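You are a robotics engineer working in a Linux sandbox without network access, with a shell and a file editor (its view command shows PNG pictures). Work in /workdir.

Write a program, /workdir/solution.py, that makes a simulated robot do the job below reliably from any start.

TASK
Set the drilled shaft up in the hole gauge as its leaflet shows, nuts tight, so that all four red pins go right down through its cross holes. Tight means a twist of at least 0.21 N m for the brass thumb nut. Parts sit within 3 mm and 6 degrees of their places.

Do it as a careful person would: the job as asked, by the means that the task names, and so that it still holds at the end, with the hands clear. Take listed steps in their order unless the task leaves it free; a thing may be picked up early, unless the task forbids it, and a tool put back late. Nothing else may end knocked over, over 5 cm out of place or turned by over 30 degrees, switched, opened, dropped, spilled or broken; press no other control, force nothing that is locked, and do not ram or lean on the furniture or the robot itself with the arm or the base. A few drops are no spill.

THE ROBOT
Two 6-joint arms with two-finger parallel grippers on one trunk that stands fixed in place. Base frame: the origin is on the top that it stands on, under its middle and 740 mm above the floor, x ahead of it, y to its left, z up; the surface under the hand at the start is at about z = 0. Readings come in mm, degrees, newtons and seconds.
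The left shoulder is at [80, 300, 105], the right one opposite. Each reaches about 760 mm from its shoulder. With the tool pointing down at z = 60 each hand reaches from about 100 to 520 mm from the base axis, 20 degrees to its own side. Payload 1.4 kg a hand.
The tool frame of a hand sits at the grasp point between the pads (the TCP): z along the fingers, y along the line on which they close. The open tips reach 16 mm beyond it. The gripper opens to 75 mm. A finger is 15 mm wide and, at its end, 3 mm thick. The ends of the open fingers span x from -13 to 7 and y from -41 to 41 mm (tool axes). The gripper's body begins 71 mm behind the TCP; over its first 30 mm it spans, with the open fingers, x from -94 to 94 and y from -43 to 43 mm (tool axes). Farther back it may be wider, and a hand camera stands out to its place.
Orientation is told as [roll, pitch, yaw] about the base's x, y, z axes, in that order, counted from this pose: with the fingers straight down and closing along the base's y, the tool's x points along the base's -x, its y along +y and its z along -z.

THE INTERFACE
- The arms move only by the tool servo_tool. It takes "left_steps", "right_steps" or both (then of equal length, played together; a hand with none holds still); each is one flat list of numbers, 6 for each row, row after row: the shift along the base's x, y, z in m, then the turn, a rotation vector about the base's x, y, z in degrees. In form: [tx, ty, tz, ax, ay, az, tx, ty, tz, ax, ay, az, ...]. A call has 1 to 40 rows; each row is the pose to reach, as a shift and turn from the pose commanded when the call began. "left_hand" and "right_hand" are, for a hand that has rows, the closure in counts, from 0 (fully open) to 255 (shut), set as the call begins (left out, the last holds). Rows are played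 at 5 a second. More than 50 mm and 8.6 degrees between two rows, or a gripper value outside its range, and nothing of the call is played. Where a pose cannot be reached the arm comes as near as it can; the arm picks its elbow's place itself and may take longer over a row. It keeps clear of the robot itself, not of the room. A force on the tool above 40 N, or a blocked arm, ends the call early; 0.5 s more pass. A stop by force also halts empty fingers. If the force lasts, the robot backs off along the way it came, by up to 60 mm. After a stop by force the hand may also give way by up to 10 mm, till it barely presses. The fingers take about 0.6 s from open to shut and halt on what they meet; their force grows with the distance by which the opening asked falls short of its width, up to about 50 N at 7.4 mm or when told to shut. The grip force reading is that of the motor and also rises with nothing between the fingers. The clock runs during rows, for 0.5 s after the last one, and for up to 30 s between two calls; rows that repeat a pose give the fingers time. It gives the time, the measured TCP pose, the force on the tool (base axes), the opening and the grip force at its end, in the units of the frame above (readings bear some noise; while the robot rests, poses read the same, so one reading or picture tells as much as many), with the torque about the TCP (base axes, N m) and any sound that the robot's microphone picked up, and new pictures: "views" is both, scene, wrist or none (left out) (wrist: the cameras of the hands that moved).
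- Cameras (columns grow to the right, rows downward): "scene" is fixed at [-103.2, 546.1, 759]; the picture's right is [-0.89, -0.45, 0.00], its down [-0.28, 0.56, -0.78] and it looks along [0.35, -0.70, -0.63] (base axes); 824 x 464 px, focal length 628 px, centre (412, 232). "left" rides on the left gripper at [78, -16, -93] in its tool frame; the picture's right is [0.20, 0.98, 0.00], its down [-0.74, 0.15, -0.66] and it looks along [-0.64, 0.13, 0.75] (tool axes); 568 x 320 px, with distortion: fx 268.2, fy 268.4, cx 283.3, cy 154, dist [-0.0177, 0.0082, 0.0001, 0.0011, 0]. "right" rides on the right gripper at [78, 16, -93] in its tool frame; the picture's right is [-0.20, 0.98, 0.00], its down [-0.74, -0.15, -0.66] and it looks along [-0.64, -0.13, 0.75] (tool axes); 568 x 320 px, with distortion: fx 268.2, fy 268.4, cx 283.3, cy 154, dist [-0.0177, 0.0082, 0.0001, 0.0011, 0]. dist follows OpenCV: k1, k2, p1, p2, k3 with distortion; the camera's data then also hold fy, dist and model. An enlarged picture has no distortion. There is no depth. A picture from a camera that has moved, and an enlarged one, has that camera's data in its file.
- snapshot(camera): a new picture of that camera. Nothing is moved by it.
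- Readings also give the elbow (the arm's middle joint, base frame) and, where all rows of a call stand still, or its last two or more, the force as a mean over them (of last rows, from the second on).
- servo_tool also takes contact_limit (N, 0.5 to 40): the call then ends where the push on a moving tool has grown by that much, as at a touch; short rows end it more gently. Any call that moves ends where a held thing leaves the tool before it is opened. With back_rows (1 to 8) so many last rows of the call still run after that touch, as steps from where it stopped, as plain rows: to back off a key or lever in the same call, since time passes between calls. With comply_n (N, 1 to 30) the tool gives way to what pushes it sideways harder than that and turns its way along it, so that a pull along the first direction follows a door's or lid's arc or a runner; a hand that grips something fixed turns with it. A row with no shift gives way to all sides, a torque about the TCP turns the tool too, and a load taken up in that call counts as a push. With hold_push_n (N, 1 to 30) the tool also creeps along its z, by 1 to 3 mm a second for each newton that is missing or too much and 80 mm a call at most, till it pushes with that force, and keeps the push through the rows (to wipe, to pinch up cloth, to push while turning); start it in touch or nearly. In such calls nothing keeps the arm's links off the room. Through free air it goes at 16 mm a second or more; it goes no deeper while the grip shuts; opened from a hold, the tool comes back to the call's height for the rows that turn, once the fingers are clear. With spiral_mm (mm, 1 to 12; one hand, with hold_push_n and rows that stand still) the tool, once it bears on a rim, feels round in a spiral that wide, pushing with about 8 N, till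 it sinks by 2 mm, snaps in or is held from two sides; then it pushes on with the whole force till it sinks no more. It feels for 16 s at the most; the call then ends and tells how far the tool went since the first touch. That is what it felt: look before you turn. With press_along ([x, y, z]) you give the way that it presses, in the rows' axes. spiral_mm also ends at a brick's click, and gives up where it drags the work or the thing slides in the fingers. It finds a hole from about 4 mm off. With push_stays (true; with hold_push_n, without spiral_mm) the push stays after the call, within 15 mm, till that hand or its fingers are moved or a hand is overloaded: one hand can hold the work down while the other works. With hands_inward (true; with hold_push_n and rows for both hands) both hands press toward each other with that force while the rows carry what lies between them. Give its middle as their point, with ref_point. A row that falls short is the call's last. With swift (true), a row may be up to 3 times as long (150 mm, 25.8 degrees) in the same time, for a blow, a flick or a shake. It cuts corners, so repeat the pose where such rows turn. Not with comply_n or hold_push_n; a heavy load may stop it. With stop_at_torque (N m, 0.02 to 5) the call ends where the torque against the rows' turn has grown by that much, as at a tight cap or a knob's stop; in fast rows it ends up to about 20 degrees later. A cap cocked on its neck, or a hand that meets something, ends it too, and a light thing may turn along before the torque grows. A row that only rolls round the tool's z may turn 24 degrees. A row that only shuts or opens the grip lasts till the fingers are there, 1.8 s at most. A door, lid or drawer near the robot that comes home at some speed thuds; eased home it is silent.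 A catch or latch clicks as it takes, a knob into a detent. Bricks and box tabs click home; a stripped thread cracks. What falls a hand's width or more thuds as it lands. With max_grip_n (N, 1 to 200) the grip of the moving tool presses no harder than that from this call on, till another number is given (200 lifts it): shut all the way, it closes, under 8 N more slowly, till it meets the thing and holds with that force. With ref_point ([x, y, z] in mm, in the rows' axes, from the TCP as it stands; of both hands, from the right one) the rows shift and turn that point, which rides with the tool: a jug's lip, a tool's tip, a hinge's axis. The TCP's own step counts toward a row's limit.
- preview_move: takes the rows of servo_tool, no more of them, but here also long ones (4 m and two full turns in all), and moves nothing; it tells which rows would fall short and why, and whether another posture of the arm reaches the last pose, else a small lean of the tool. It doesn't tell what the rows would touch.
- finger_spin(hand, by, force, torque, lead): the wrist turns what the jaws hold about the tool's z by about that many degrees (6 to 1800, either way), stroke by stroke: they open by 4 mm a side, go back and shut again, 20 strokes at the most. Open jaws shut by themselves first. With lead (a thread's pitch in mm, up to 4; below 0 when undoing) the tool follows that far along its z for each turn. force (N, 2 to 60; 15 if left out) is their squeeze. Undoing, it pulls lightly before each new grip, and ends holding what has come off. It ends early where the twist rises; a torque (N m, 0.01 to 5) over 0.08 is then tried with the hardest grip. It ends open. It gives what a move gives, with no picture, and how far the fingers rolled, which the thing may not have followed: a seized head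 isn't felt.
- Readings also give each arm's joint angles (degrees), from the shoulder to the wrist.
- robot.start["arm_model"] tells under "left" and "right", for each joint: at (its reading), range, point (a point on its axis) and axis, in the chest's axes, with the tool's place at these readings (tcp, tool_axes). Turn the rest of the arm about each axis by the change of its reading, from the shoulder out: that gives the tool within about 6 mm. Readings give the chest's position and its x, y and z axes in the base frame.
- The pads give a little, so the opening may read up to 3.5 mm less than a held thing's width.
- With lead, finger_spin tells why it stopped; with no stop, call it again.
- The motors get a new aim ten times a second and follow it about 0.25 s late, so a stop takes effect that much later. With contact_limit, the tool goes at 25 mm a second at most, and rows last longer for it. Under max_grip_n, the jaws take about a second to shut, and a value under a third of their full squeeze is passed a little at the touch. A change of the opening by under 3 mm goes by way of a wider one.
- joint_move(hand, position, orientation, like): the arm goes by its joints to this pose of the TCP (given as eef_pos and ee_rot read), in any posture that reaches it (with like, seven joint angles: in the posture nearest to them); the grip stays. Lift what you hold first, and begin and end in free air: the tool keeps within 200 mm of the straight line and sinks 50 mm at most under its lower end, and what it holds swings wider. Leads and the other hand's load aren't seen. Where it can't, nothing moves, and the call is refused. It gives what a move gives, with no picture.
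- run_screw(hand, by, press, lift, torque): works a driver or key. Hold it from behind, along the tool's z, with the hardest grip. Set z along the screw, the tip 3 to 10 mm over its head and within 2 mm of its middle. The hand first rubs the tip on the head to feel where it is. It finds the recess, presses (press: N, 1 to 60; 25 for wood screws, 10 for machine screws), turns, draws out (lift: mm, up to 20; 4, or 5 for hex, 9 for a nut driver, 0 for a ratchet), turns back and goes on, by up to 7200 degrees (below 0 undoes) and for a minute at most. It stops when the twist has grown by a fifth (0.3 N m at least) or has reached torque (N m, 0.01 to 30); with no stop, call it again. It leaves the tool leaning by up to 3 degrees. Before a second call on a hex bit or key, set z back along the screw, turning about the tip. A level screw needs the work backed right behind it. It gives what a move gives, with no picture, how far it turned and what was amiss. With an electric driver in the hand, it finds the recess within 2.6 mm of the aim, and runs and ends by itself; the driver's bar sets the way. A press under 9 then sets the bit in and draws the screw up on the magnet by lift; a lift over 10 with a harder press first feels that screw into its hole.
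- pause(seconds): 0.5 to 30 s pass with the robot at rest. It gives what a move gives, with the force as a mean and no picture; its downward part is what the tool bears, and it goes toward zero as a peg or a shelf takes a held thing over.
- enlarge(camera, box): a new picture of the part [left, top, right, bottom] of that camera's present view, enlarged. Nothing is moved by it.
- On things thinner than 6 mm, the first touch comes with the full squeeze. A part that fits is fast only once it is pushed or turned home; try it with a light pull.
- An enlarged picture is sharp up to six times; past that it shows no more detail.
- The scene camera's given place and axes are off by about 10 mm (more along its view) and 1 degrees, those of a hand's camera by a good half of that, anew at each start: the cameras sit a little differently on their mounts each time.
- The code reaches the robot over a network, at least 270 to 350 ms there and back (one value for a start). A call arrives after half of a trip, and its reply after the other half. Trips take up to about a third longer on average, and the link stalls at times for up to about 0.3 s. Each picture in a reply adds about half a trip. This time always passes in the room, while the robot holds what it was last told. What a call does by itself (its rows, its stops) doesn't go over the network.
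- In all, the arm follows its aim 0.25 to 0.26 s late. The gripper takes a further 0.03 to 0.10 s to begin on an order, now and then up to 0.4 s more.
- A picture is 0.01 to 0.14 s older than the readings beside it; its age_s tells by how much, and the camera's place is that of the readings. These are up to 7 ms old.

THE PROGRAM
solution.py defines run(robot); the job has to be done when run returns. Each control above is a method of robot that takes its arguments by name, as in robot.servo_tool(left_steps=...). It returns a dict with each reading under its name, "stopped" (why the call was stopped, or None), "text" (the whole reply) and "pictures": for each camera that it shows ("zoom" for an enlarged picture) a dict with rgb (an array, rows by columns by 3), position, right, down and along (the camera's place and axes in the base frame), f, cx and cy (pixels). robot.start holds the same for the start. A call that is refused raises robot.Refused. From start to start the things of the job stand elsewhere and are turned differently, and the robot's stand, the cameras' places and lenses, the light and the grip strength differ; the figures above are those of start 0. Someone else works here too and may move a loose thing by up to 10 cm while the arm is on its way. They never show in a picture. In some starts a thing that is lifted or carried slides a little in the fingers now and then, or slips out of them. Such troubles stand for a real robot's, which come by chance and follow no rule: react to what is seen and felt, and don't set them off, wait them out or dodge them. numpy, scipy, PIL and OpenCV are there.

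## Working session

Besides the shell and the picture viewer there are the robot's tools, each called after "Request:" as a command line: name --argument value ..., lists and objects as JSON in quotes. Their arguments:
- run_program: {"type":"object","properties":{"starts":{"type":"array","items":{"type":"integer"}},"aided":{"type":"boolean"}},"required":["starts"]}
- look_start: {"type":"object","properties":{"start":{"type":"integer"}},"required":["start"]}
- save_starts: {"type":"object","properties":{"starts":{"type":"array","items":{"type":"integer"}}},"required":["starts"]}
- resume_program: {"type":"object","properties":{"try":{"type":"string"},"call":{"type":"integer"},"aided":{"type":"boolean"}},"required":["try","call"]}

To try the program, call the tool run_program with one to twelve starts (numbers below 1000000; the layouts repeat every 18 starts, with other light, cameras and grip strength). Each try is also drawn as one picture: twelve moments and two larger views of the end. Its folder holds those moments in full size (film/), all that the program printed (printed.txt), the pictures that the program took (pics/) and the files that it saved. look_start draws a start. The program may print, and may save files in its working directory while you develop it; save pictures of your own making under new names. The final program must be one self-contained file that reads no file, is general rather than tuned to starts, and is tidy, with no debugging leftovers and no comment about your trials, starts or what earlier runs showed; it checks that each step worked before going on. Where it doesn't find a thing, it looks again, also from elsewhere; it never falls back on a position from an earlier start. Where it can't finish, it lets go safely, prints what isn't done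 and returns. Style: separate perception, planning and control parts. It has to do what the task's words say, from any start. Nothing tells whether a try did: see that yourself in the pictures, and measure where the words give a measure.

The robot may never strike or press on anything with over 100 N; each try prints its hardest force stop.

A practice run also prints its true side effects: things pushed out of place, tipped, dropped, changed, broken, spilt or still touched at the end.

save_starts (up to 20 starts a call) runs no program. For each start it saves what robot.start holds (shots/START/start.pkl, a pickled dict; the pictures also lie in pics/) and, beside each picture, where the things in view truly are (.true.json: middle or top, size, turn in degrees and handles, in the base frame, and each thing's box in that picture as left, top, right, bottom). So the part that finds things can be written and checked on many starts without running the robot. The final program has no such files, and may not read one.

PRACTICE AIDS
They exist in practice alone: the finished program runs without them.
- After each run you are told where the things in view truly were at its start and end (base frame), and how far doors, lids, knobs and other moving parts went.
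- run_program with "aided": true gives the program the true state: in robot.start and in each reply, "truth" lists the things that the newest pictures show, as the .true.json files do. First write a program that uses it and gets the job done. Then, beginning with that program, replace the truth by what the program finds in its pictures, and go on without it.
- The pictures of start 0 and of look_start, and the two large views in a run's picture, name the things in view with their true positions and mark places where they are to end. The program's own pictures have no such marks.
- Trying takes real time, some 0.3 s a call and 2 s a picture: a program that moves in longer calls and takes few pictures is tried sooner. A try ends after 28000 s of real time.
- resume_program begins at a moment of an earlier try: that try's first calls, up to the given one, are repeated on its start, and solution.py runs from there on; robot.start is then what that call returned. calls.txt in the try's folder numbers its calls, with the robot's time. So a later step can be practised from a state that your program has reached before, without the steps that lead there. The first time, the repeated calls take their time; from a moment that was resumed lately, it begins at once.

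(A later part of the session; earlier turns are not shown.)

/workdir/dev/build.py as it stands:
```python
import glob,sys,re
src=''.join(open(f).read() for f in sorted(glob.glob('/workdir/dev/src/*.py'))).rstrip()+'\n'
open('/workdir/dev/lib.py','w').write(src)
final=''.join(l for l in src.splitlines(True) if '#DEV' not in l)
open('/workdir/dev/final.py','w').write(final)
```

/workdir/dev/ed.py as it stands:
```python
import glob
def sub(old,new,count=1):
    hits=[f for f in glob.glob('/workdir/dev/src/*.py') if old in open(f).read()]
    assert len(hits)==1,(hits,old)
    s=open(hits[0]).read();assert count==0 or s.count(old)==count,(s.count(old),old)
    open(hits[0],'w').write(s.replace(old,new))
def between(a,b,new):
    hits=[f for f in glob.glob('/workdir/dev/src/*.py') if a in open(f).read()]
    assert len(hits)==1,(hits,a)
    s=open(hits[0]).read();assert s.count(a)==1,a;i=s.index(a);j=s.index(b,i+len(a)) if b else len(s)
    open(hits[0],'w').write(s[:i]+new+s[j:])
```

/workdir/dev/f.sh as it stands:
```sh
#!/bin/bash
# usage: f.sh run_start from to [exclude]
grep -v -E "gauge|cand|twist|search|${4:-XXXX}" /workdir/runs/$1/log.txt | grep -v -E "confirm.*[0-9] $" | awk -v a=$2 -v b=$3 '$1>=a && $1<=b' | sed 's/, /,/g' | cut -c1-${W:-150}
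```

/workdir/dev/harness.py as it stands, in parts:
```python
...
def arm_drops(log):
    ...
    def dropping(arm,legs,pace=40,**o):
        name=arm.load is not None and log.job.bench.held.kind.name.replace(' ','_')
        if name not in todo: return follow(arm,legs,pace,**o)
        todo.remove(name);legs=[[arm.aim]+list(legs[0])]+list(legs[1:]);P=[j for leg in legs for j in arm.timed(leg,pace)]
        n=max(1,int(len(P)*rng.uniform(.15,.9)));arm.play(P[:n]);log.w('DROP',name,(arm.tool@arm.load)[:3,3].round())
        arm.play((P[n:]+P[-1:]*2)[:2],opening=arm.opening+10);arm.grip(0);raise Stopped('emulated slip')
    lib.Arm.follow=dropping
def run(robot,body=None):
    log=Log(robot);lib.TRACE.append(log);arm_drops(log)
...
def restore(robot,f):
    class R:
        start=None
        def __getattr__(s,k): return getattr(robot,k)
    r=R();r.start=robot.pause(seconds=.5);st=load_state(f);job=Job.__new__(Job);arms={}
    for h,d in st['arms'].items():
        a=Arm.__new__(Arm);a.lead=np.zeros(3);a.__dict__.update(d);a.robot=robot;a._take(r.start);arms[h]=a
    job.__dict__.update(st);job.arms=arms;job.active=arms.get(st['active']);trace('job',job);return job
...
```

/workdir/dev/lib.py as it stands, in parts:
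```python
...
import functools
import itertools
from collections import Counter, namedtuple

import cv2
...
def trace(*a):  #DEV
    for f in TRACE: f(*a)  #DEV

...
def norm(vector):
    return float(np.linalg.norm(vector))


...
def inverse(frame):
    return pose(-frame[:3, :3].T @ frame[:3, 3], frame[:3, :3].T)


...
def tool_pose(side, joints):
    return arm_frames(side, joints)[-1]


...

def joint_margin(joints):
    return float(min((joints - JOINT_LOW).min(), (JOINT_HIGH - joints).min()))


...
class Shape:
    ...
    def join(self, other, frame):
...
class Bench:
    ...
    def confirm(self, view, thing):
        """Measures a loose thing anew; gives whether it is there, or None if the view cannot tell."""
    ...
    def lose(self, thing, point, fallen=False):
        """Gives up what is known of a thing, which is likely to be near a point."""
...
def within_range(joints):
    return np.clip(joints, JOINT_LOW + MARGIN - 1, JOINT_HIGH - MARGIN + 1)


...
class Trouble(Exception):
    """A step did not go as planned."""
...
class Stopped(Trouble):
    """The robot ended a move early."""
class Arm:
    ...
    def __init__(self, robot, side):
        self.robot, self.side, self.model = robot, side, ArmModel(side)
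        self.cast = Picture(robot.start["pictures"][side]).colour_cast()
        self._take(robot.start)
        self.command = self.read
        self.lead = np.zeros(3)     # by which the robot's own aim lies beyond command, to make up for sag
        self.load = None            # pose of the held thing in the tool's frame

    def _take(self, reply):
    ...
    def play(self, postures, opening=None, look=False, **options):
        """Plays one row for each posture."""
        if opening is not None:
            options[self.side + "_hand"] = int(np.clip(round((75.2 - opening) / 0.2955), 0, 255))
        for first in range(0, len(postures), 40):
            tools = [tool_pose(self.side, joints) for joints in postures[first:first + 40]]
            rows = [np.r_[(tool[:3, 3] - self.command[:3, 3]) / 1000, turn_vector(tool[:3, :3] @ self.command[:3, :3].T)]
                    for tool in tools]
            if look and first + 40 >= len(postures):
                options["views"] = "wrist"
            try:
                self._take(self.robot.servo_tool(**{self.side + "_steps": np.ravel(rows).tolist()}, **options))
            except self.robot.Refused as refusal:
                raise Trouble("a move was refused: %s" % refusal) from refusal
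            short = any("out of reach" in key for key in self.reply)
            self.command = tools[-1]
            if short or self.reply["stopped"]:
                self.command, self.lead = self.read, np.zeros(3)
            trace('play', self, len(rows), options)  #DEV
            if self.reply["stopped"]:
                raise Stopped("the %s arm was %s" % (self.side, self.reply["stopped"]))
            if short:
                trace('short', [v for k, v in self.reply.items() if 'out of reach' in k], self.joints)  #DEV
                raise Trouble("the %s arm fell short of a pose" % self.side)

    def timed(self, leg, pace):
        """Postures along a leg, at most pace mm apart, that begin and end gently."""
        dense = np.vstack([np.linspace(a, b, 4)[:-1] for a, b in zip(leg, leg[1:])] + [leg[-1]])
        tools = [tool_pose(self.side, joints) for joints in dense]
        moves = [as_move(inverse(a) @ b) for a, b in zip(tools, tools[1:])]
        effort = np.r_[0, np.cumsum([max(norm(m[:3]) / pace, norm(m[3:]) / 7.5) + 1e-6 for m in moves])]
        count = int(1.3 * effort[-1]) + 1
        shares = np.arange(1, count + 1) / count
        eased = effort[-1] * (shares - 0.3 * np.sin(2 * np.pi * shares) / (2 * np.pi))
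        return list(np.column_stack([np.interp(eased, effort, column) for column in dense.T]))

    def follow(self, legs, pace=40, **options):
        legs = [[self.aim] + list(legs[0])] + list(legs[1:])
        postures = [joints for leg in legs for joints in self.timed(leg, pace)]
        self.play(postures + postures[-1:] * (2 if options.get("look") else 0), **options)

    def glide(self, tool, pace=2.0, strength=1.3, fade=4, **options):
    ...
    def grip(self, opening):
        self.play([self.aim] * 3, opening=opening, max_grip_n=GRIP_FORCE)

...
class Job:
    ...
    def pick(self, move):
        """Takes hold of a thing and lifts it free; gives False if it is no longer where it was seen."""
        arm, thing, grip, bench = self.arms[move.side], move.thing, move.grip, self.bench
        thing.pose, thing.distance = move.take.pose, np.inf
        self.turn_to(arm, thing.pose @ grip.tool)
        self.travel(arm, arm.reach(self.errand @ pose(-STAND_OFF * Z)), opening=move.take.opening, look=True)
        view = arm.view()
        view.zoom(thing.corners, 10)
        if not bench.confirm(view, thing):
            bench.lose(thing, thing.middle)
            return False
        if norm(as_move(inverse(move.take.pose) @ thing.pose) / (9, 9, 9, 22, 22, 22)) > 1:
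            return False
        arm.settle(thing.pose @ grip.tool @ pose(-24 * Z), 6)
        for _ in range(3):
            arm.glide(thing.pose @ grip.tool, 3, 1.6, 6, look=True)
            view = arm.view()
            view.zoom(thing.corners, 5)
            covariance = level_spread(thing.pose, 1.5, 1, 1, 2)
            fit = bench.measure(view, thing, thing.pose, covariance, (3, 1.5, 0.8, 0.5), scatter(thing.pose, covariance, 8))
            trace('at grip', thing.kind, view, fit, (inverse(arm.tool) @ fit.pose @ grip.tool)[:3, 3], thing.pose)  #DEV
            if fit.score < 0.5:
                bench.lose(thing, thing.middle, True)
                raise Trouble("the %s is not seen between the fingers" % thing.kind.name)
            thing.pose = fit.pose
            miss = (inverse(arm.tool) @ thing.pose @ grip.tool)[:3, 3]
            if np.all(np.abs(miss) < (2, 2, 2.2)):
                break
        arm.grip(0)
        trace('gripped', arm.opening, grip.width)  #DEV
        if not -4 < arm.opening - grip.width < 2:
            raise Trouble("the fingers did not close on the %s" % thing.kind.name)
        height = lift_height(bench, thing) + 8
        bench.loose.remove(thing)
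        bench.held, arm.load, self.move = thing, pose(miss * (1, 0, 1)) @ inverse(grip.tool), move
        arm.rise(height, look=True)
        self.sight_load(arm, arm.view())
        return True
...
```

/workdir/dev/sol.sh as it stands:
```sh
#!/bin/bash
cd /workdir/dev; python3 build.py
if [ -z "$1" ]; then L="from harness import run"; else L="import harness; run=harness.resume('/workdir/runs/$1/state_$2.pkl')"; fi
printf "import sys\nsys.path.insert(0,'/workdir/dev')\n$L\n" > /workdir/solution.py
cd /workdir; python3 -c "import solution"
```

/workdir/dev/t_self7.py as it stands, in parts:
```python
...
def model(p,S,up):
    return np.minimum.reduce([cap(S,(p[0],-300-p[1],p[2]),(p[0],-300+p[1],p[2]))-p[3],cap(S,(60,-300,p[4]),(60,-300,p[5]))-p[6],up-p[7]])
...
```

```bash
cd /workdir/dev; python3 - <<'E'
from ed import *
sub('''def joint_margin(joints):
    return float(min((joints - JOINT_LOW).min(), (JOINT_HIGH - joints).min()))
''','''def joint_tops(joints):
    """The upper ends of the joints' ranges; the wrist gives less on an outstretched arm."""
    return np.r_[JOINT_HIGH[:3], min(JOINT_HIGH[3], joints[2] + 48), JOINT_HIGH[4:]]


def joint_margin(joints):
    return float(min((joints - JOINT_LOW).min(), (joint_tops(joints) - joints).min()))
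''')
sub('JOINT_LOW + MARGIN - 1, JOINT_HIGH - MARGIN + 1)','JOINT_LOW + MARGIN - 1, joint_tops(joints) - MARGIN + 1)')
sub('import itertools\n','import itertools\nimport re\n')
between('''            short = any("out of reach" in key for key in self.reply)''','''    def timed(self''','''            self.command = tools[-1]
            shortfall = "".join(str(note) for key, note in self.reply.items() if "out of reach" in key)
            if shortfall or self.reply["stopped"]:
                self.resume(shortfall)
            trace('play', self, len(rows), options)  #DEV
            if self.reply["stopped"]:
                raise Stopped("the %s arm was %s" % (self.side, self.reply["stopped"]))
            if shortfall:
                trace('short', shortfall, self.joints)  #DEV
                raise Trouble("the %s arm fell short of a pose" % self.side)

    def resume(self, shortfall=""):
        """Takes the command to be where the arm stands, but for a joint that the robot has sent to its end."""
        joints = self.joints.copy()
        for number in re.findall(r"joint ([1-6]) at its end", shortfall):
            k = int(number) - 1
            joints[k] = min(JOINT_LOW[k], JOINT_HIGH[k], key=lambda end: abs(end - joints[k]))
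        self.command, self.lead = tool_pose(self.side, joints) @ inverse(tool_pose(self.side, self.joints)) @ self.read, np.zeros(3)

''')
sub('''        self.play(postures + postures[-1:] * (2 if options.get("look") else 0), **options)
''','''        self.play(postures + postures[-1:] * 2, **options)
        before, self.astray = self.astray, norm(self.read[:3, 3] - self.command[:3, 3]) > 18
        if self.astray:
            if before:
                self.resume()
            raise Trouble("the %s arm did not get where it was sent" % self.side)
''')
sub('''    def follow(self, legs, pace=40, **options):
''','''    def follow(self, legs, pace=40, **options):
        """Moves through free air; an arm that twice ends far off has its command elsewhere than it is thought to be."""
''')
sub('''        self.lead = np.zeros(3)     # by which the robot's own aim lies beyond command, to make up for sag
''','''        self.lead = np.zeros(3)     # by which the robot's own aim lies beyond command, to make up for sag
        self.astray = False         # whether the last long move ended far from its goal
''')
sub('''        if not bench.confirm(view, thing):
            bench.lose(thing, thing.middle)
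            return False
''','''        if not bench.confirm(view, thing):
            arm.model.setbacks.append(self.errand)
            bench.lose(thing, thing.middle)
            return False
''')
sub('''                break
        arm.grip(0)
        trace('gripped\'''','''                break
        if norm(miss) > 7:
            raise Trouble("the fingers do not get round the %s" % thing.kind.name)
        arm.grip(0)
        trace('gripped\'''')
E
grep -n "a.lead" harness.py; sed -i 's/a.lead=np.zeros(3);/a.lead=np.zeros(3);a.astray=False;/' harness.py; ./sol.sh;  W=150 ./f.sh 022_start41 727 1000 | head -70
```

```text
85:        a=Arm.__new__(Arm);a.lead=np.zeros(3);a.__dict__.update(d);a.robot=robot;a._take(r.start);arms[h]=a
 727     check thumb nut s0.97 v1.00  [0.5,-0.4] #153
 727 MOVE call 276 real 436 thumb nut 2 right c10 from [ 331. -119.   -0.] tilt -15>-15 open 50>50 w30 short 0
 736     confirm thumb nut s0.00 v1.00 [331.1,-119.2,0.0] 183.2 #154
 745 MOVE call 281 real 445 thumb nut 2 right c49 from [ 409. -145.   -0.] tilt -31>-30 open 50>50 w30 short 0
 753     confirm thumb nut s0.98 v1.00 [407.0,-142.8,0.7] 182.0 #158
 761     at grip thumb nut s0.99 v1.00  [0.6,-2.0,0.4] #159
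 764 gripped 28.4 29.5
 767     load thumb nut s0.98 v0.70  [-0.2,-0.2,-0.1,-0.2,0.1,0.1] #160
 774     load thumb nut s0.94 v0.71  [0.1,0.1,-0.4,-0.1,0.7,0.1] #161
 774   sight thumb nut 2 [[3.4,3.3,33.0],[3.4,3.4,33.0]] cmd [1.0,1.2,27.0] F [0.5,0.1,0.8] w 28.4
 778     load thumb nut s0.94 v0.71  [0.1,0.1,-0.1,0.3,0.1,-0.2] #163
 778   sight thumb nut 2 [[0.7,-1.4,14.3],[0.5,-1.6,14.3]] cmd [0.2,-1.5,15.0] F [-0.4,0.4,0.4] w 28.4
 782     load thumb nut s0.98 v0.71  [0.3,-0.1,-0.3,-0.0,-0.0,0.0] #165
 782   sight thumb nut 2 [[0.5,-1.3,17.0],[0.5,-1.3,17.0]] cmd [0.5,-1.1,17.1] F [-0.7,1.7,-0.4] w 28.4
 786     load thumb nut s0.98 v0.70  [0.1,0.0,-0.1,0.0,0.1,-0.0] #167
 786   sight thumb nut 2 [[0.7,0.1,16.5],[0.7,0.1,16.5]] cmd [0.5,0.1,16.7] F [0.7,1.2,-0.3] w 28.4
 790     load thumb nut s0.97 v0.73  [0.1,0.0,-0.2,0.1,-0.1,-0.1] #169
 790   sight thumb nut 2 [[-1.0,1.1,12.8],[-0.8,1.0,12.8]] cmd [0.2,0.5,6.7] F [0.4,1.1,1.9] w 28.4
 799     load thumb nut s0.98 v0.73  [0.1,0.1,-0.1,0.0,-0.0,0.0] #171
 799   sight thumb nut 2 [[-0.9,0.9,12.8],[-0.7,0.8,12.8]] cmd [0.2,0.3,5.1] F [0.2,0.3,3.7] w 28.4
 809     load thumb nut s0.97 v0.73  [0.1,-0.0,-0.1,0.0,0.0,-0.0] #173
 809   sight thumb nut 2 [[-1.3,0.4,12.9],[-1.0,0.3,12.9]] cmd [0.4,0.0,5.1] F [0.0,-0.8,2.1] w 28.4
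 812     load thumb nut s0.99 v0.73  [0.2,0.1,-0.2,-0.1,0.2,0.1] #175
 812   sight thumb nut 2 [[2.3,-0.7,18.4],[2.2,-0.6,18.4]] cmd [0.6,-0.6,19.1] F [-0.4,0.1,-0.4] w 28.4
 816     load thumb nut s0.99 v0.73  [0.2,0.1,-0.2,0.1,-0.0,-0.1] #177
 816   sight thumb nut 2 [[1.6,0.4,18.1],[1.6,0.3,18.1]] cmd [0.4,0.8,17.4] F [-0.6,-2.4,-0.7] w 28.4
 820     load thumb nut s0.98 v0.73  [0.0,0.0,-0.1,0.0,-0.0,-0.0] #179
 820   sight thumb nut 2 [[1.2,-0.2,17.2],[1.2,-0.2,17.2]] cmd [0.2,0.1,16.7] F [-0.7,-0.8,-1.2] w 28.4
 824     load thumb nut s0.98 v0.73  [-0.1,-0.1,0.1,0.1,-0.1,-0.1] #181
 824   sight thumb nut 2 [[-0.8,0.5,13.1],[-0.6,0.4,13.1]] cmd [-0.6,-0.4,7.0] F [-0.2,-1.0,1.0] w 28.4
 833     load thumb nut s0.97 v0.73  [-0.1,-0.1,0.1,0.0,-0.0,-0.0] #183
 833   sight thumb nut 2 [[-0.1,0.3,13.0],[0.1,0.2,13.0]] cmd [-0.3,-0.2,4.7] F [0.1,0.8,2.3] w 28.4
 843     load thumb nut s0.97 v0.73  [0.0,-0.0,-0.0,-0.1,-0.0,0.1] #185
 843   sight thumb nut 2 [[0.1,0.1,13.0],[0.4,0.1,13.0]] cmd [-0.2,-0.2,5.0] F [-0.1,0.0,1.3] w 28.4
 847     load thumb nut s0.98 v0.73  [0.0,0.1,-0.0,-0.0,0.1,0.1] #187
 847   sight thumb nut 2 [[2.7,-0.7,19.9],[2.7,-0.6,19.9]] cmd [1.2,1.0,18.7] F [1.7,2.0,-0.7] w 28.4
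 850     load thumb nut s0.98 v0.73  [0.0,-0.0,-0.1,0.1,-0.1,-0.1] #189
 850   sight thumb nut 2 [[0.5,-0.8,19.3],[0.5,-0.8,19.3]] cmd [-0.7,-0.4,18.2] F [0.4,1.6,0.1] w 28.4
 854     load thumb nut s0.97 v0.73  [0.1,0.0,-0.1,0.1,0.0,-0.1] #191
 854   sight thumb nut 2 [[1.6,-0.9,17.5],[1.6,-1.0,17.5]] cmd [0.2,-0.3,16.9] F [-0.5,0.3,-1.3] w 28.4
 858     load thumb nut s0.98 v0.73  [-0.0,0.0,-0.0,-0.0,-0.0,0.0] #193
 858   sight thumb nut 2 [[-1.1,0.0,13.2],[-0.9,-0.1,13.2]] cmd [-0.5,0.3,6.9] F [-0.2,-0.4,0.2] w 28.4
 868     load thumb nut s0.98 v0.73  [0.1,0.0,-0.2,0.0,-0.0,-0.0] #195
 868   sight thumb nut 2 [[1.2,0.1,13.2],[1.4,0.0,13.1]] cmd [0.6,0.1,5.4] F [-0.3,0.3,1.8] w 28.4
 877     load thumb nut s0.98 v0.73  [0.0,0.1,-0.1,0.0,0.0,-0.0] #197
 877   sight thumb nut 2 [[-0.1,1.0,13.3],[0.2,0.8,13.2]] cmd [0.2,0.8,5.0] F [-1.7,-2.4,0.9] w 28.4
 881     load thumb nut s0.98 v0.73  [-0.2,-0.1,0.2,-0.1,0.0,0.0] #199
 881   sight thumb nut 2 [[1.7,-0.3,19.2],[1.7,-0.3,19.2]] cmd [-0.7,0.4,18.6] F [-0.8,-1.6,-1.4] w 28.4
 885     load thumb nut s0.97 v0.73  [0.0,0.0,-0.1,0.1,-0.1,-0.1] #201
 885   sight thumb nut 2 [[2.2,-2.1,19.6],[2.2,-2.2,19.6]] cmd [0.3,-1.4,18.2] F [0.6,0.6,0.5] w 28.4
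 889     load thumb nut s0.98 v0.73  [-0.0,0.0,0.1,-0.1,0.1,0.0] #203
 889   sight thumb nut 2 [[1.8,-1.3,16.8],[1.7,-1.2,16.8]] cmd [0.1,-0.1,16.1] F [0.8,0.8,-0.7] w 28.4
 893     load thumb nut s0.98 v0.73  [-0.0,-0.0,-0.0,-0.1,-0.1,0.1] #205
 893   sight thumb nut 2 [[-0.4,0.2,13.0],[-0.2,0.1,13.0]] cmd [-0.7,-0.5,6.3] F [-0.5,0.3,1.6] w 28.4
 902     load thumb nut s0.97 v0.73  [0.2,0.1,-0.2,0.1,-0.0,-0.0] #207
 902   sight thumb nut 2 [[1.1,1.1,13.1],[1.3,1.0,13.1]] cmd [0.5,-0.1,5.1] F [0.4,0.6,2.5] w 28.4
 911     load thumb nut s0.98 v0.73  [0.1,0.0,-0.1,0.0,0.0,-0.0] #209
 911   sight thumb nut 2 [[0.6,0.7,13.1],[0.9,0.6,13.1]] cmd [-0.1,-0.2,5.1] F [-0.4,-0.8,-0.6] w 28.4
 915     load thumb nut s0.97 v0.73  [-0.1,-0.0,0.1,0.1,0.0,-0.1] #211
 915   sight thumb nut 2 [[2.8,0.3,19.6],[2.8,0.3,19.6]] cmd [0.4,-0.1,19.0] F [-1.3,-2.4,-1.9] w 28.4
 915 TROUBLE the thumb nut 2 does not go into its seat
 924     load thumb nut s0.99 v0.73  [-0.1,0.0,0.2,-0.1,0.1,0.1] #213
 939 MOVE call 357 real 590 thumb nut 2 right c17 from [ 329. -213.    2.] tilt -15>-15 open 50>50 w30 short 0
 943     confirm thumb nut s0.99 v1.00 [329.1,-213.9,1.4] 181.5 #214
 952     at grip thumb nut s1.00 v1.00  [1.1,2.0,1.3] #215
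 955     at grip thumb nut s0.99 v1.00  [0.5,0.4,0.4] #216
 958 gripped 28.4 29.5
 961     load thumb nut s0.99 v0.70  [-0.0,-0.1,0.1,0.2,0.1,-0.1] #217
 966     load thumb nut s0.97 v0.69  [0.0,-0.1,-0.1,-0.1,-0.0,0.0] #218
 966   sight thumb nut 2 [[3.4,4.3,30.0],[3.6,4.2,30.0]] cmd [1.2,1.4,27.0] F [-1.9,-3.4,-2.6] w 28.4
```

Request:
run_program --starts '[55,43,44,47,48,50,52,53]'

```text
start 55: the program ran to its end; ended at 1539 s after 567 calls; force stops 0; side effects: none; picture: runs/027_start55/film.png
truly, at the start (base frame, mm): vee block middle [245.0, -375.0, 15.0], turned 54.0 degrees; vee block middle [161.0, -71.0, 15.0], turned 151.0 degrees; drilled shaft middle [421.0, 4.0, 21.0], turned -111.0 degrees; gauge bar middle [411.0, -346.0, 6.0], turned -107.0 degrees; check pin middle [168.0, 79.0, 7.0], turned -93.0 degrees; check pin middle [336.0, 107.0, 30.0], turned 95.0 degrees; check pin middle [173.0, 30.0, 7.0], turned 37.0 degrees; check pin middle [339.0, 63.0, 30.0], turned 95.0 degrees; brass thumb nut middle [286.0, -317.0, 8.0], turned -164.0 degrees; brass thumb nut middle [182.0, -400.0, 8.0], turned -101.0 degrees; roller shaft middle [382.0, 318.0, 75.0], turned 90.0 degrees; long pillar middle [382.0, 206.0, 52.0], turned 90.0 degrees; toothed pulley middle [322.0, 318.0, 15.0], turned 90.0 degrees; kitting board middle [292.0, 262.0, 17.0], turned -90.0 degrees; short sleeve middle [262.0, 318.0, 23.0], turned 90.0 degrees; feed roller middle [262.0, 262.0, 19.0], turned 90.0 degrees
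truly, at the end (base frame, mm): vee block middle [287.0, -171.0, 33.0], turned -90.0 degrees; vee block middle [287.0, -49.0, 33.0], turned -90.0 degrees; gauge bar middle [287.0, -110.0, 59.0], turned -90.0 degrees; check pin middle [287.0, -96.0, 60.0], turned 90.0 degrees; check pin middle [286.0, -70.0, 60.0], turned -180.0 degrees; check pin middle [287.0, -123.0, 60.0], turned 70.0 degrees; check pin middle [287.0, -149.0, 60.0], turned -133.0 degrees; brass thumb nut middle [286.0, -211.0, 73.0], turned -99.0 degrees; brass thumb nut middle [286.0, -9.0, 73.0], turned -54.0 degrees; feed unit base middle [261.0, 460.0, 63.0], turned -90.0 degrees; roller shaft middle [382.0, 318.0, 75.0], turned 90.0 degrees; short sleeve middle [262.0, 318.0, 23.0], turned 90.0 degrees; top plate middle [381.0, 460.0, 5.0], turned -90.0 degrees; toothed pulley middle [322.0, 318.0, 15.0], turned 90.0 degrees; bronze bush middle [202.0, 318.0, 17.0], turned 90.0 degrees; bronze bush middle [202.0, 602.0, 17.0], turned 90.0 degrees
Trying again: the right arm was stopped in row 38 (right hand): the held thing left the tool; the commanded pose is now the measured one
Trying again: the fingers do not get round the shaft
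Trying again: the right arm was stopped in row 1 (right hand): the held thing left the tool; the commanded pose is now the measured one
The shaft is set up, with all four pins down.
seated 10 clock 1539.3

start 43: the program ran to its end; ended at 1536 s after 551 calls; force stops 0; side effects: none; picture: runs/027_start43/film.png
truly, at the start (base frame, mm): vee block middle [149.0, -5.0, 15.0], turned 3.0 degrees; vee block middle [342.0, -423.0, 15.0], turned -33.0 degrees; drilled shaft middle [439.0, 120.0, 21.0], turned -85.0 degrees; gauge bar middle [427.0, -182.0, 6.0], turned 102.0 degrees; check pin middle [183.0, 211.0, 30.0], turned 90.0 degrees; check pin middle [237.0, 181.0, 30.0], turned 82.0 degrees; check pin middle [178.0, 126.0, 30.0], turned 159.0 degrees; check pin middle [351.0, 143.0, 7.0], turned 31.0 degrees; brass thumb nut middle [300.0, -261.0, 8.0], turned 61.0 degrees; brass thumb nut middle [236.0, -337.0, 8.0], turned 77.0 degrees; long pillar middle [381.0, 256.0, 52.0], turned 90.0 degrees; roller shaft middle [382.0, 368.0, 75.0], turned 90.0 degrees; thumb nut middle [321.0, 256.0, 16.0], turned 90.0 degrees; toothed pulley middle [321.0, 368.0, 15.0], turned 90.0 degrees; kitting board middle [291.0, 312.0, 17.0], turned -90.0 degrees; feed roller middle [261.0, 312.0, 19.0], turned 90.0 degrees
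truly, at the end (base frame, mm): vee block middle [286.0, -121.0, 33.0], turned -90.0 degrees; vee block middle [287.0, 1.0, 33.0], turned 90.0 degrees; gauge bar middle [286.0, -60.0, 59.0], turned 90.0 degrees; check pin middle [287.0, -73.0, 60.0], turned 81.0 degrees; check pin middle [286.0, -21.0, 60.0], turned -115.0 degrees; check pin middle [286.0, -100.0, 60.0], turned 180.0 degrees; check pin middle [287.0, -47.0, 60.0], turned 87.0 degrees; brass thumb nut middle [286.0, 41.0, 73.0], turned 95.0 degrees; brass thumb nut middle [286.0, -161.0, 73.0], turned 157.0 degrees; feed unit base middle [261.0, 510.0, 63.0], turned -90.0 degrees; short sleeve middle [261.0, 368.0, 23.0], turned 90.0 degrees; roller shaft middle [382.0, 368.0, 75.0], turned 90.0 degrees; toothed pulley middle [321.0, 368.0, 15.0], turned 90.0 degrees; bronze bush middle [201.0, 368.0, 17.0], turned 90.0 degrees; top plate middle [381.0, 510.0, 5.0], turned -90.0 degrees; feed roller middle [261.0, 312.0, 19.0], turned 90.0 degrees
Trying again: the left arm was stopped in row 8 (left hand): the held thing left the tool; the commanded pose is now the measured one
The shaft is set up, with all four pins down.
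seated 10 clock 1535.9

start 44: the program ran to its end; ended at 1486 s after 546 calls; force stops 0; side effects: none; picture: runs/027_start44/film.png
truly, at the start (base frame, mm): vee block middle [70.0, -491.0, 15.0], turned -106.0 degrees; vee block middle [192.0, -320.0, 15.0], turned 53.0 degrees; drilled shaft middle [431.0, -205.0, 21.0], turned -91.0 degrees; gauge bar middle [428.0, -544.0, 6.0], turned -83.0 degrees; check pin middle [136.0, -129.0, 7.0], turned 179.0 degrees; check pin middle [363.0, -150.0, 30.0], turned 83.0 degrees; check pin middle [314.0, -188.0, 30.0], turned 83.0 degrees; check pin middle [379.0, -205.0, 7.0], turned -21.0 degrees; brass thumb nut middle [357.0, -594.0, 8.0], turned 170.0 degrees; brass thumb nut middle [333.0, -655.0, 8.0], turned -130.0 degrees; roller shaft middle [382.0, 352.0, 75.0], turned 90.0 degrees; toothed pulley middle [322.0, 352.0, 15.0], turned 90.0 degrees; top plate middle [382.0, 210.0, 5.0], turned -90.0 degrees; single shaft rest middle [431.0, -205.0, 12.0], turned -90.0 degrees; hole gauge base middle [287.0, -360.0, 39.0], turned -90.0 degrees; short sleeve middle [262.0, 352.0, 23.0], turned 90.0 degrees
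truly, at the end (base frame, mm): vee block middle [286.0, -299.0, 33.0], turned 90.0 degrees; vee block middle [286.0, -421.0, 33.0], turned -90.0 degrees; drilled shaft middle [286.0, -360.0, 44.0], turned 90.0 degrees; gauge bar middle [286.0, -360.0, 59.0], turned -90.0 degrees; check pin middle [286.0, -399.0, 60.0], turned 102.0 degrees; check pin middle [286.0, -373.0, 60.0], turned -23.0 degrees; check pin middle [286.0, -347.0, 60.0], turned 57.0 degrees; check pin middle [286.0, -321.0, 60.0], turned 150.0 degrees; brass thumb nut middle [286.0, -259.0, 73.0], turned -112.0 degrees; brass thumb nut middle [286.0, -461.0, 73.0], turned -92.0 degrees; feed roller middle [262.0, 408.0, 19.0], turned 90.0 degrees; thumb nut middle [322.0, 464.0, 16.0], turned 90.0 degrees; long pillar middle [382.0, 464.0, 52.0], turned 90.0 degrees; bronze bush middle [202.0, 464.0, 17.0], turned 90.0 degrees; kitting board middle [292.0, 408.0, 17.0], turned -90.0 degrees; feed roller middle [202.0, 408.0, 19.0], turned 90.0 degrees
Trying again: the left arm fell short of a pose
Trying again: the left arm fell short of a pose
Trying again: no hand can bring in the pin
The shaft is set up, with all four pins down.
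seated 10 clock 1486.2

start 47: the program ran to its end; ended at 2115 s after 745 calls; force stops 0; side effects: none; picture: runs/027_start47/film.png
truly, at the start (base frame, mm): vee block middle [159.0, -168.0, 15.0], turned -79.0 degrees; vee block middle [193.0, -325.0, 15.0], turned 65.0 degrees; drilled shaft middle [450.0, 94.0, 21.0], turned -89.0 degrees; gauge bar middle [434.0, -146.0, 6.0], turned 80.0 degrees; check pin middle [279.0, 176.0, 30.0], turned 63.0 degrees; check pin middle [318.0, 156.0, 30.0], turned 63.0 degrees; check pin middle [259.0, 137.0, 30.0], turned 63.0 degrees; check pin middle [383.0, 51.0, 7.0], turned 51.0 degrees; brass thumb nut middle [240.0, -221.0, 8.0], turned 164.0 degrees; brass thumb nut middle [310.0, -228.0, 8.0], turned 129.0 degrees; long pillar middle [382.0, 256.0, 52.0], turned 90.0 degrees; roller shaft middle [382.0, 368.0, 75.0], turned 90.0 degrees; toothed pulley middle [322.0, 368.0, 15.0], turned 90.0 degrees; kitting board middle [292.0, 312.0, 17.0], turned -90.0 degrees; feed roller middle [262.0, 312.0, 19.0], turned 90.0 degrees; short sleeve middle [262.0, 368.0, 23.0], turned 90.0 degrees
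truly, at the end (base frame, mm): vee block middle [286.0, 1.0, 33.0], turned -90.0 degrees; vee block middle [287.0, -121.0, 33.0], turned 90.0 degrees; gauge bar middle [286.0, -60.0, 59.0], turned 90.0 degrees; check pin middle [286.0, -99.0, 60.0], turned -134.0 degrees; check pin middle [286.0, -73.0, 60.0], turned 7.0 degrees; check pin middle [286.0, -21.0, 60.0], turned 142.0 degrees; check pin middle [286.0, -47.0, 60.0], turned 107.0 degrees; brass thumb nut middle [287.0, -161.0, 73.0], turned -71.0 degrees; brass thumb nut middle [286.0, 41.0, 73.0], turned -52.0 degrees; roller shaft middle [382.0, 368.0, 75.0], turned 90.0 degrees; short sleeve middle [262.0, 368.0, 23.0], turned 90.0 degrees; toothed pulley middle [322.0, 368.0, 15.0], turned 90.0 degrees; top plate middle [381.0, 510.0, 5.0], turned -90.0 degrees; feed roller middle [262.0, 312.0, 19.0], turned 90.0 degrees; kitting board middle [292.0, 312.0, 17.0], turned -90.0 degrees; feed roller leaflet middle [570.0, 510.0, 133.0], turned -90.0 degrees
Trying again: the right arm was stopped in row 38 (right hand): the held thing left the tool; the commanded pose is now the measured one
Trying again: the vee block 1 does not go into its seat
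Trying again: the right arm was stopped in row 8 (right hand): the held thing left the tool; the commanded pose is now the measured one
Trying again: the right arm was stopped in row 17 (right hand): the held thing left the tool; the commanded pose is now the measured one
Trying again: the right arm was stopped in row 12 (right hand): the held thing left the tool; the commanded pose is now the measured one
The shaft is set up, with all four pins down.
seated 10 clock 2115.0

start 48: the program ran to its end; ended at 1558 s after 576 calls; force stops 0; side effects: none; picture: runs/027_start48/film.png
truly, at the start (base frame, mm): vee block middle [189.0, -52.0, 15.0], turned -35.0 degrees; vee block middle [181.0, -184.0, 15.0], turned -9.0 degrees; drilled shaft middle [427.0, 120.0, 21.0], turned -91.0 degrees; gauge bar middle [421.0, -112.0, 6.0], turned -88.0 degrees; check pin middle [161.0, 227.0, 7.0], turned -25.0 degrees; check pin middle [352.0, 238.0, 30.0], turned 90.0 degrees; check pin middle [307.0, 194.0, 30.0], turned 90.0 degrees; check pin middle [359.0, 156.0, 7.0], turned -87.0 degrees; brass thumb nut middle [350.0, -234.0, 8.0], turned 46.0 degrees; brass thumb nut middle [335.0, -170.0, 8.0], turned -95.0 degrees; long pillar middle [382.0, 306.0, 52.0], turned 90.0 degrees; thumb nut middle [322.0, 306.0, 16.0], turned 90.0 degrees; roller shaft middle [382.0, 418.0, 75.0], turned 90.0 degrees; pin holder middle [330.0, 216.0, 18.0], turned -90.0 degrees; kitting board middle [292.0, 362.0, 17.0], turned -90.0 degrees; toothed pulley middle [322.0, 418.0, 15.0], turned 90.0 degrees
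truly, at the end (base frame, mm): vee block middle [287.0, -71.0, 33.0], turned -90.0 degrees; vee block middle [287.0, 51.0, 33.0], turned 90.0 degrees; gauge bar middle [287.0, -10.0, 59.0], turned -90.0 degrees; check pin middle [287.0, 3.0, 60.0], turned 21.0 degrees; check pin middle [286.0, 29.0, 60.0], turned 14.0 degrees; check pin middle [287.0, -23.0, 60.0], turned 31.0 degrees; check pin middle [287.0, -49.0, 60.0], turned 48.0 degrees; brass thumb nut middle [287.0, 91.0, 73.0], turned 80.0 degrees; brass thumb nut middle [286.0, -111.0, 73.0], turned -18.0 degrees; roller shaft middle [382.0, 418.0, 75.0], turned 90.0 degrees; short sleeve middle [262.0, 418.0, 23.0], turned 90.0 degrees; toothed pulley middle [322.0, 418.0, 15.0], turned 90.0 degrees; bronze bush middle [202.0, 418.0, 17.0], turned 90.0 degrees; feed roller middle [262.0, 362.0, 19.0], turned 90.0 degrees; kitting board middle [292.0, 362.0, 17.0], turned -90.0 degrees; feed roller middle [202.0, 362.0, 19.0], turned 90.0 degrees
The shaft is set up, with all four pins down.
seated 10 clock 1558.0

start 50: the program ran to its end; ended at 1643 s after 604 calls; force stops 0; side effects: none; picture: runs/027_start50/film.png
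truly, at the start (base frame, mm): vee block middle [223.0, -275.0, 15.0], turned -134.0 degrees; vee block middle [288.0, -250.0, 15.0], turned 134.0 degrees; drilled shaft middle [427.0, 65.0, 21.0], turned -90.0 degrees; gauge bar middle [426.0, -209.0, 6.0], turned -92.0 degrees; check pin middle [154.0, 176.0, 7.0], turned -142.0 degrees; check pin middle [356.0, 183.0, 30.0], turned 97.0 degrees; check pin middle [317.0, 134.0, 30.0], turned 97.0 degrees; check pin middle [360.0, 118.0, 30.0], turned -61.0 degrees; brass thumb nut middle [368.0, -256.0, 8.0], turned -61.0 degrees; brass thumb nut middle [337.0, -345.0, 8.0], turned 13.0 degrees; long pillar middle [382.0, 256.0, 52.0], turned 90.0 degrees; roller shaft middle [382.0, 368.0, 75.0], turned 90.0 degrees; toothed pulley middle [322.0, 368.0, 15.0], turned 90.0 degrees; kitting board middle [292.0, 312.0, 17.0], turned -90.0 degrees; feed roller middle [262.0, 312.0, 19.0], turned 90.0 degrees; pin holder middle [337.0, 158.0, 18.0], turned -83.0 degrees
truly, at the end (base frame, mm): vee block middle [287.0, 1.0, 33.0], turned -90.0 degrees; vee block middle [287.0, -121.0, 33.0], turned 90.0 degrees; gauge bar middle [287.0, -60.0, 59.0], turned -90.0 degrees; check pin middle [287.0, -99.0, 60.0], turned 90.0 degrees; check pin middle [287.0, -21.0, 60.0], turned 25.0 degrees; check pin middle [287.0, -47.0, 60.0], turned 38.0 degrees; check pin middle [287.0, -73.0, 60.0], turned -113.0 degrees; brass thumb nut middle [286.0, -161.0, 73.0], turned -26.0 degrees; brass thumb nut middle [287.0, 41.0, 73.0], turned 75.0 degrees; roller shaft middle [382.0, 368.0, 75.0], turned 90.0 degrees; short sleeve middle [262.0, 368.0, 23.0], turned 90.0 degrees; feed unit base middle [261.0, 510.0, 63.0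], turned -90.0 degrees; toothed pulley middle [322.0, 368.0, 15.0], turned 90.0 degrees; bronze bush middle [202.0, 368.0, 17.0], turned 90.0 degrees; feed roller middle [262.0, 312.0, 19.0], turned 90.0 degrees; top plate middle [381.0, 510.0, 5.0], turned -90.0 degrees
Trying again: the right arm was stopped in row 10 (right hand): the held thing left the tool; the commanded pose is now the measured one
The shaft is set up, with all four pins down.
seated 10 clock 1643.1

start 52: the program ran to its end; ended at 1571 s after 506 calls; force stops 0; side effects: none; picture: runs/027_start52/film.png
truly, at the start (base frame, mm): vee block middle [261.0, -485.0, 15.0], turned -51.0 degrees; drilled shaft middle [427.0, -135.0, 21.0], turned -90.0 degrees; gauge bar middle [414.0, -389.0, 6.0], turned -94.0 degrees; check pin middle [149.0, -4.0, 7.0], turned 162.0 degrees; check pin middle [292.0, 3.0, 30.0], turned -14.0 degrees; check pin middle [103.0, -169.0, 7.0], turned -123.0 degrees; brass thumb nut middle [319.0, -424.0, 8.0], turned 101.0 degrees; brass thumb nut middle [336.0, -487.0, 8.0], turned -2.0 degrees; top plate middle [382.0, 310.0, 5.0], turned -90.0 degrees; roller shaft middle [382.0, 168.0, 75.0], turned 90.0 degrees; hole gauge base middle [286.0, -260.0, 39.0], turned -90.0 degrees; roller shaft middle [382.0, 452.0, 75.0], turned 90.0 degrees; feed roller leaflet middle [570.0, 310.0, 133.0], turned -90.0 degrees; feed unit base middle [261.0, 310.0, 63.0], turned -90.0 degrees; toothed pulley middle [322.0, 168.0, 15.0], turned 90.0 degrees; single shaft rest middle [426.0, -135.0, 12.0], turned -90.0 degrees
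truly, at the end (base frame, mm): vee block middle [286.0, -199.0, 33.0], turned 89.0 degrees; drilled shaft middle [427.0, -135.0, 21.0], turned -90.0 degrees; gauge bar middle [414.0, -389.0, 6.0], turned -94.0 degrees; check pin middle [149.0, -4.0, 7.0], turned 162.0 degrees; check pin middle [292.0, 3.0, 30.0], turned -14.0 degrees; check pin middle [103.0, -169.0, 7.0], turned -123.0 degrees; brass thumb nut middle [320.0, -415.0, 8.0], turned 102.0 degrees; brass thumb nut middle [336.0, -487.0, 8.0], turned -2.0 degrees; roller shaft middle [382.0, 452.0, 75.0], turned 90.0 degrees; toothed pulley middle [322.0, 452.0, 15.0], turned 90.0 degrees; kitting board middle [292.0, 508.0, 17.0], turned -90.0 degrees; thumb nut middle [322.0, 564.0, 16.0], turned 90.0 degrees; long pillar middle [382.0, 564.0, 52.0], turned 90.0 degrees; feed unit base middle [261.0, 310.0, 63.0], turned -90.0 degrees; top plate middle [382.0, 310.0, 5.0], turned -90.0 degrees; hole gauge base middle [287.0, -260.0, 39.0], turned -90.0 degrees
 no free way
Giving up a viewpoint: the left arm finds no free way
Giving up a viewpoint: the left arm finds no free way
Giving up a viewpoint: the left arm finds no free way
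Giving up a viewpoint: the left arm finds no free way
Giving up a viewpoint: the left arm finds no free way
Giving up a viewpoint: the left arm finds no free way
Giving up a viewpoint: the left arm finds no free way
Giving up a viewpoint: the left arm finds no free way
Giving up a viewpoint: the left arm finds no free way
Giving up a viewpoint: the left arm finds no free way
Giving up a viewpoint: the left arm finds no free way
Giving up a viewpoint: the left arm finds no free way
Giving up a viewpoint: the left arm finds no free way
Giving up a viewpoint: the left arm finds no free way
Giving up a viewpoint: the left arm finds no free way
Giving up a viewpoint: the left arm finds no free way
Giving up a viewpoint: the left arm finds no free way
Giving up a viewpoint: the left arm finds no free way
Giving up a viewpoint: the left arm finds no free way
Giving up a viewpoint: the left arm finds no free way
Giving up a viewpoint: the left arm finds no free way
Giving up a viewpoint: the left arm finds no free way
Giving up a viewpoint: the left arm finds no free way
Giving up a viewpoint: the left arm finds no free way
Giving up a viewpoint: the left arm finds no free way
Giving up a viewpoint: the left arm finds no free way
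Giving up a viewpoint: the left arm finds no free way
Giving up a viewpoint: the left arm finds no free way
Giving up a viewpoint: the left arm finds no free way
Giving up a viewpoint: the left arm finds no free way
Giving up a viewpoint: the left arm finds no free way
Giving up a viewpoint: the left arm finds no free way
Giving up a viewpoint: the left arm finds no free way
Giving up a viewpoint: the left arm finds no free way
Giving up a viewpoint: the left arm finds no free way
Giving up a viewpoint: the left arm finds no free way
Giving up a viewpoint: the left arm fell short of a pose
Giving up a viewpoint: the left arm fell short of a pose
Giving up a viewpoint: the left arm fell short of a pose
Giving up a viewpoint: the left arm fell short of a pose
Giving up a viewpoint: the left arm fell short of a pose
Giving up a viewpoint: the left arm fell short of a pose
Giving up a viewpoint: the right arm fell short of a pose
Stopping: no vee block was found
Not done: vee block 1, shaft, bar, thumb nut 1, thumb nut 2, pin 1, pin 2, pin 3, pin 4
seated 1 clock 1571.3

start 53: the program ran to its end; ended at 1538 s after 556 calls; force stops 0; side effects: none; picture: runs/027_start53/film.png
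truly, at the start (base frame, mm): vee block middle [177.0, 35.0, 15.0], turned -80.0 degrees; vee block middle [212.0, -288.0, 15.0], turned 24.0 degrees; drilled shaft middle [410.0, 111.0, 21.0], turned -91.0 degrees; gauge bar middle [407.0, -158.0, 6.0], turned 87.0 degrees; check pin middle [178.0, 150.0, 7.0], turned -144.0 degrees; check pin middle [364.0, 208.0, 29.0], turned -156.0 degrees; check pin middle [174.0, 84.0, 7.0], turned 55.0 degrees; brass thumb nut middle [187.0, -204.0, 8.0], turned 44.0 degrees; brass thumb nut middle [356.0, -253.0, 8.0], turned 88.0 degrees; long pillar middle [381.0, 256.0, 52.0], turned 90.0 degrees; roller shaft middle [381.0, 368.0, 75.0], turned 90.0 degrees; thumb nut middle [321.0, 256.0, 16.0], turned 90.0 degrees; toothed pulley middle [321.0, 368.0, 15.0], turned 90.0 degrees; kitting board middle [291.0, 312.0, 17.0], turned -90.0 degrees; feed roller middle [261.0, 312.0, 19.0], turned 90.0 degrees; pin holder middle [326.0, 173.0, 18.0], turned -79.0 degrees
truly, at the end (base frame, mm): vee block middle [286.0, 1.0, 33.0], turned -90.0 degrees; vee block middle [287.0, -121.0, 33.0], turned 90.0 degrees; drilled shaft middle [286.0, -60.0, 44.0], turned -90.0 degrees; gauge bar middle [287.0, -60.0, 59.0], turned 90.0 degrees; check pin middle [287.0, -47.0, 60.0], turned 107.0 degrees; check pin middle [287.0, -21.0, 60.0], turned 20.0 degrees; check pin middle [287.0, -99.0, 60.0], turned 103.0 degrees; check pin middle [286.0, -73.0, 60.0], turned 72.0 degrees; brass thumb nut middle [286.0, -161.0, 73.0], turned 91.0 degrees; brass thumb nut middle [287.0, 41.0, 73.0], turned 121.0 degrees; feed unit base middle [261.0, 510.0, 63.0], turned -90.0 degrees; roller shaft middle [381.0, 368.0, 75.0], turned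 90.0 degrees; short sleeve middle [261.0, 368.0, 23.0], turned 90.0 degrees; toothed pulley middle [321.0, 368.0, 15.0], turned 90.0 degrees; bronze bush middle [201.0, 368.0, 17.0], turned 90.0 degrees; top plate middle [381.0, 510.0, 5.0], turned -90.0 degrees
The shaft is set up, with all four pins down.
seated 10 clock 1537.4
```

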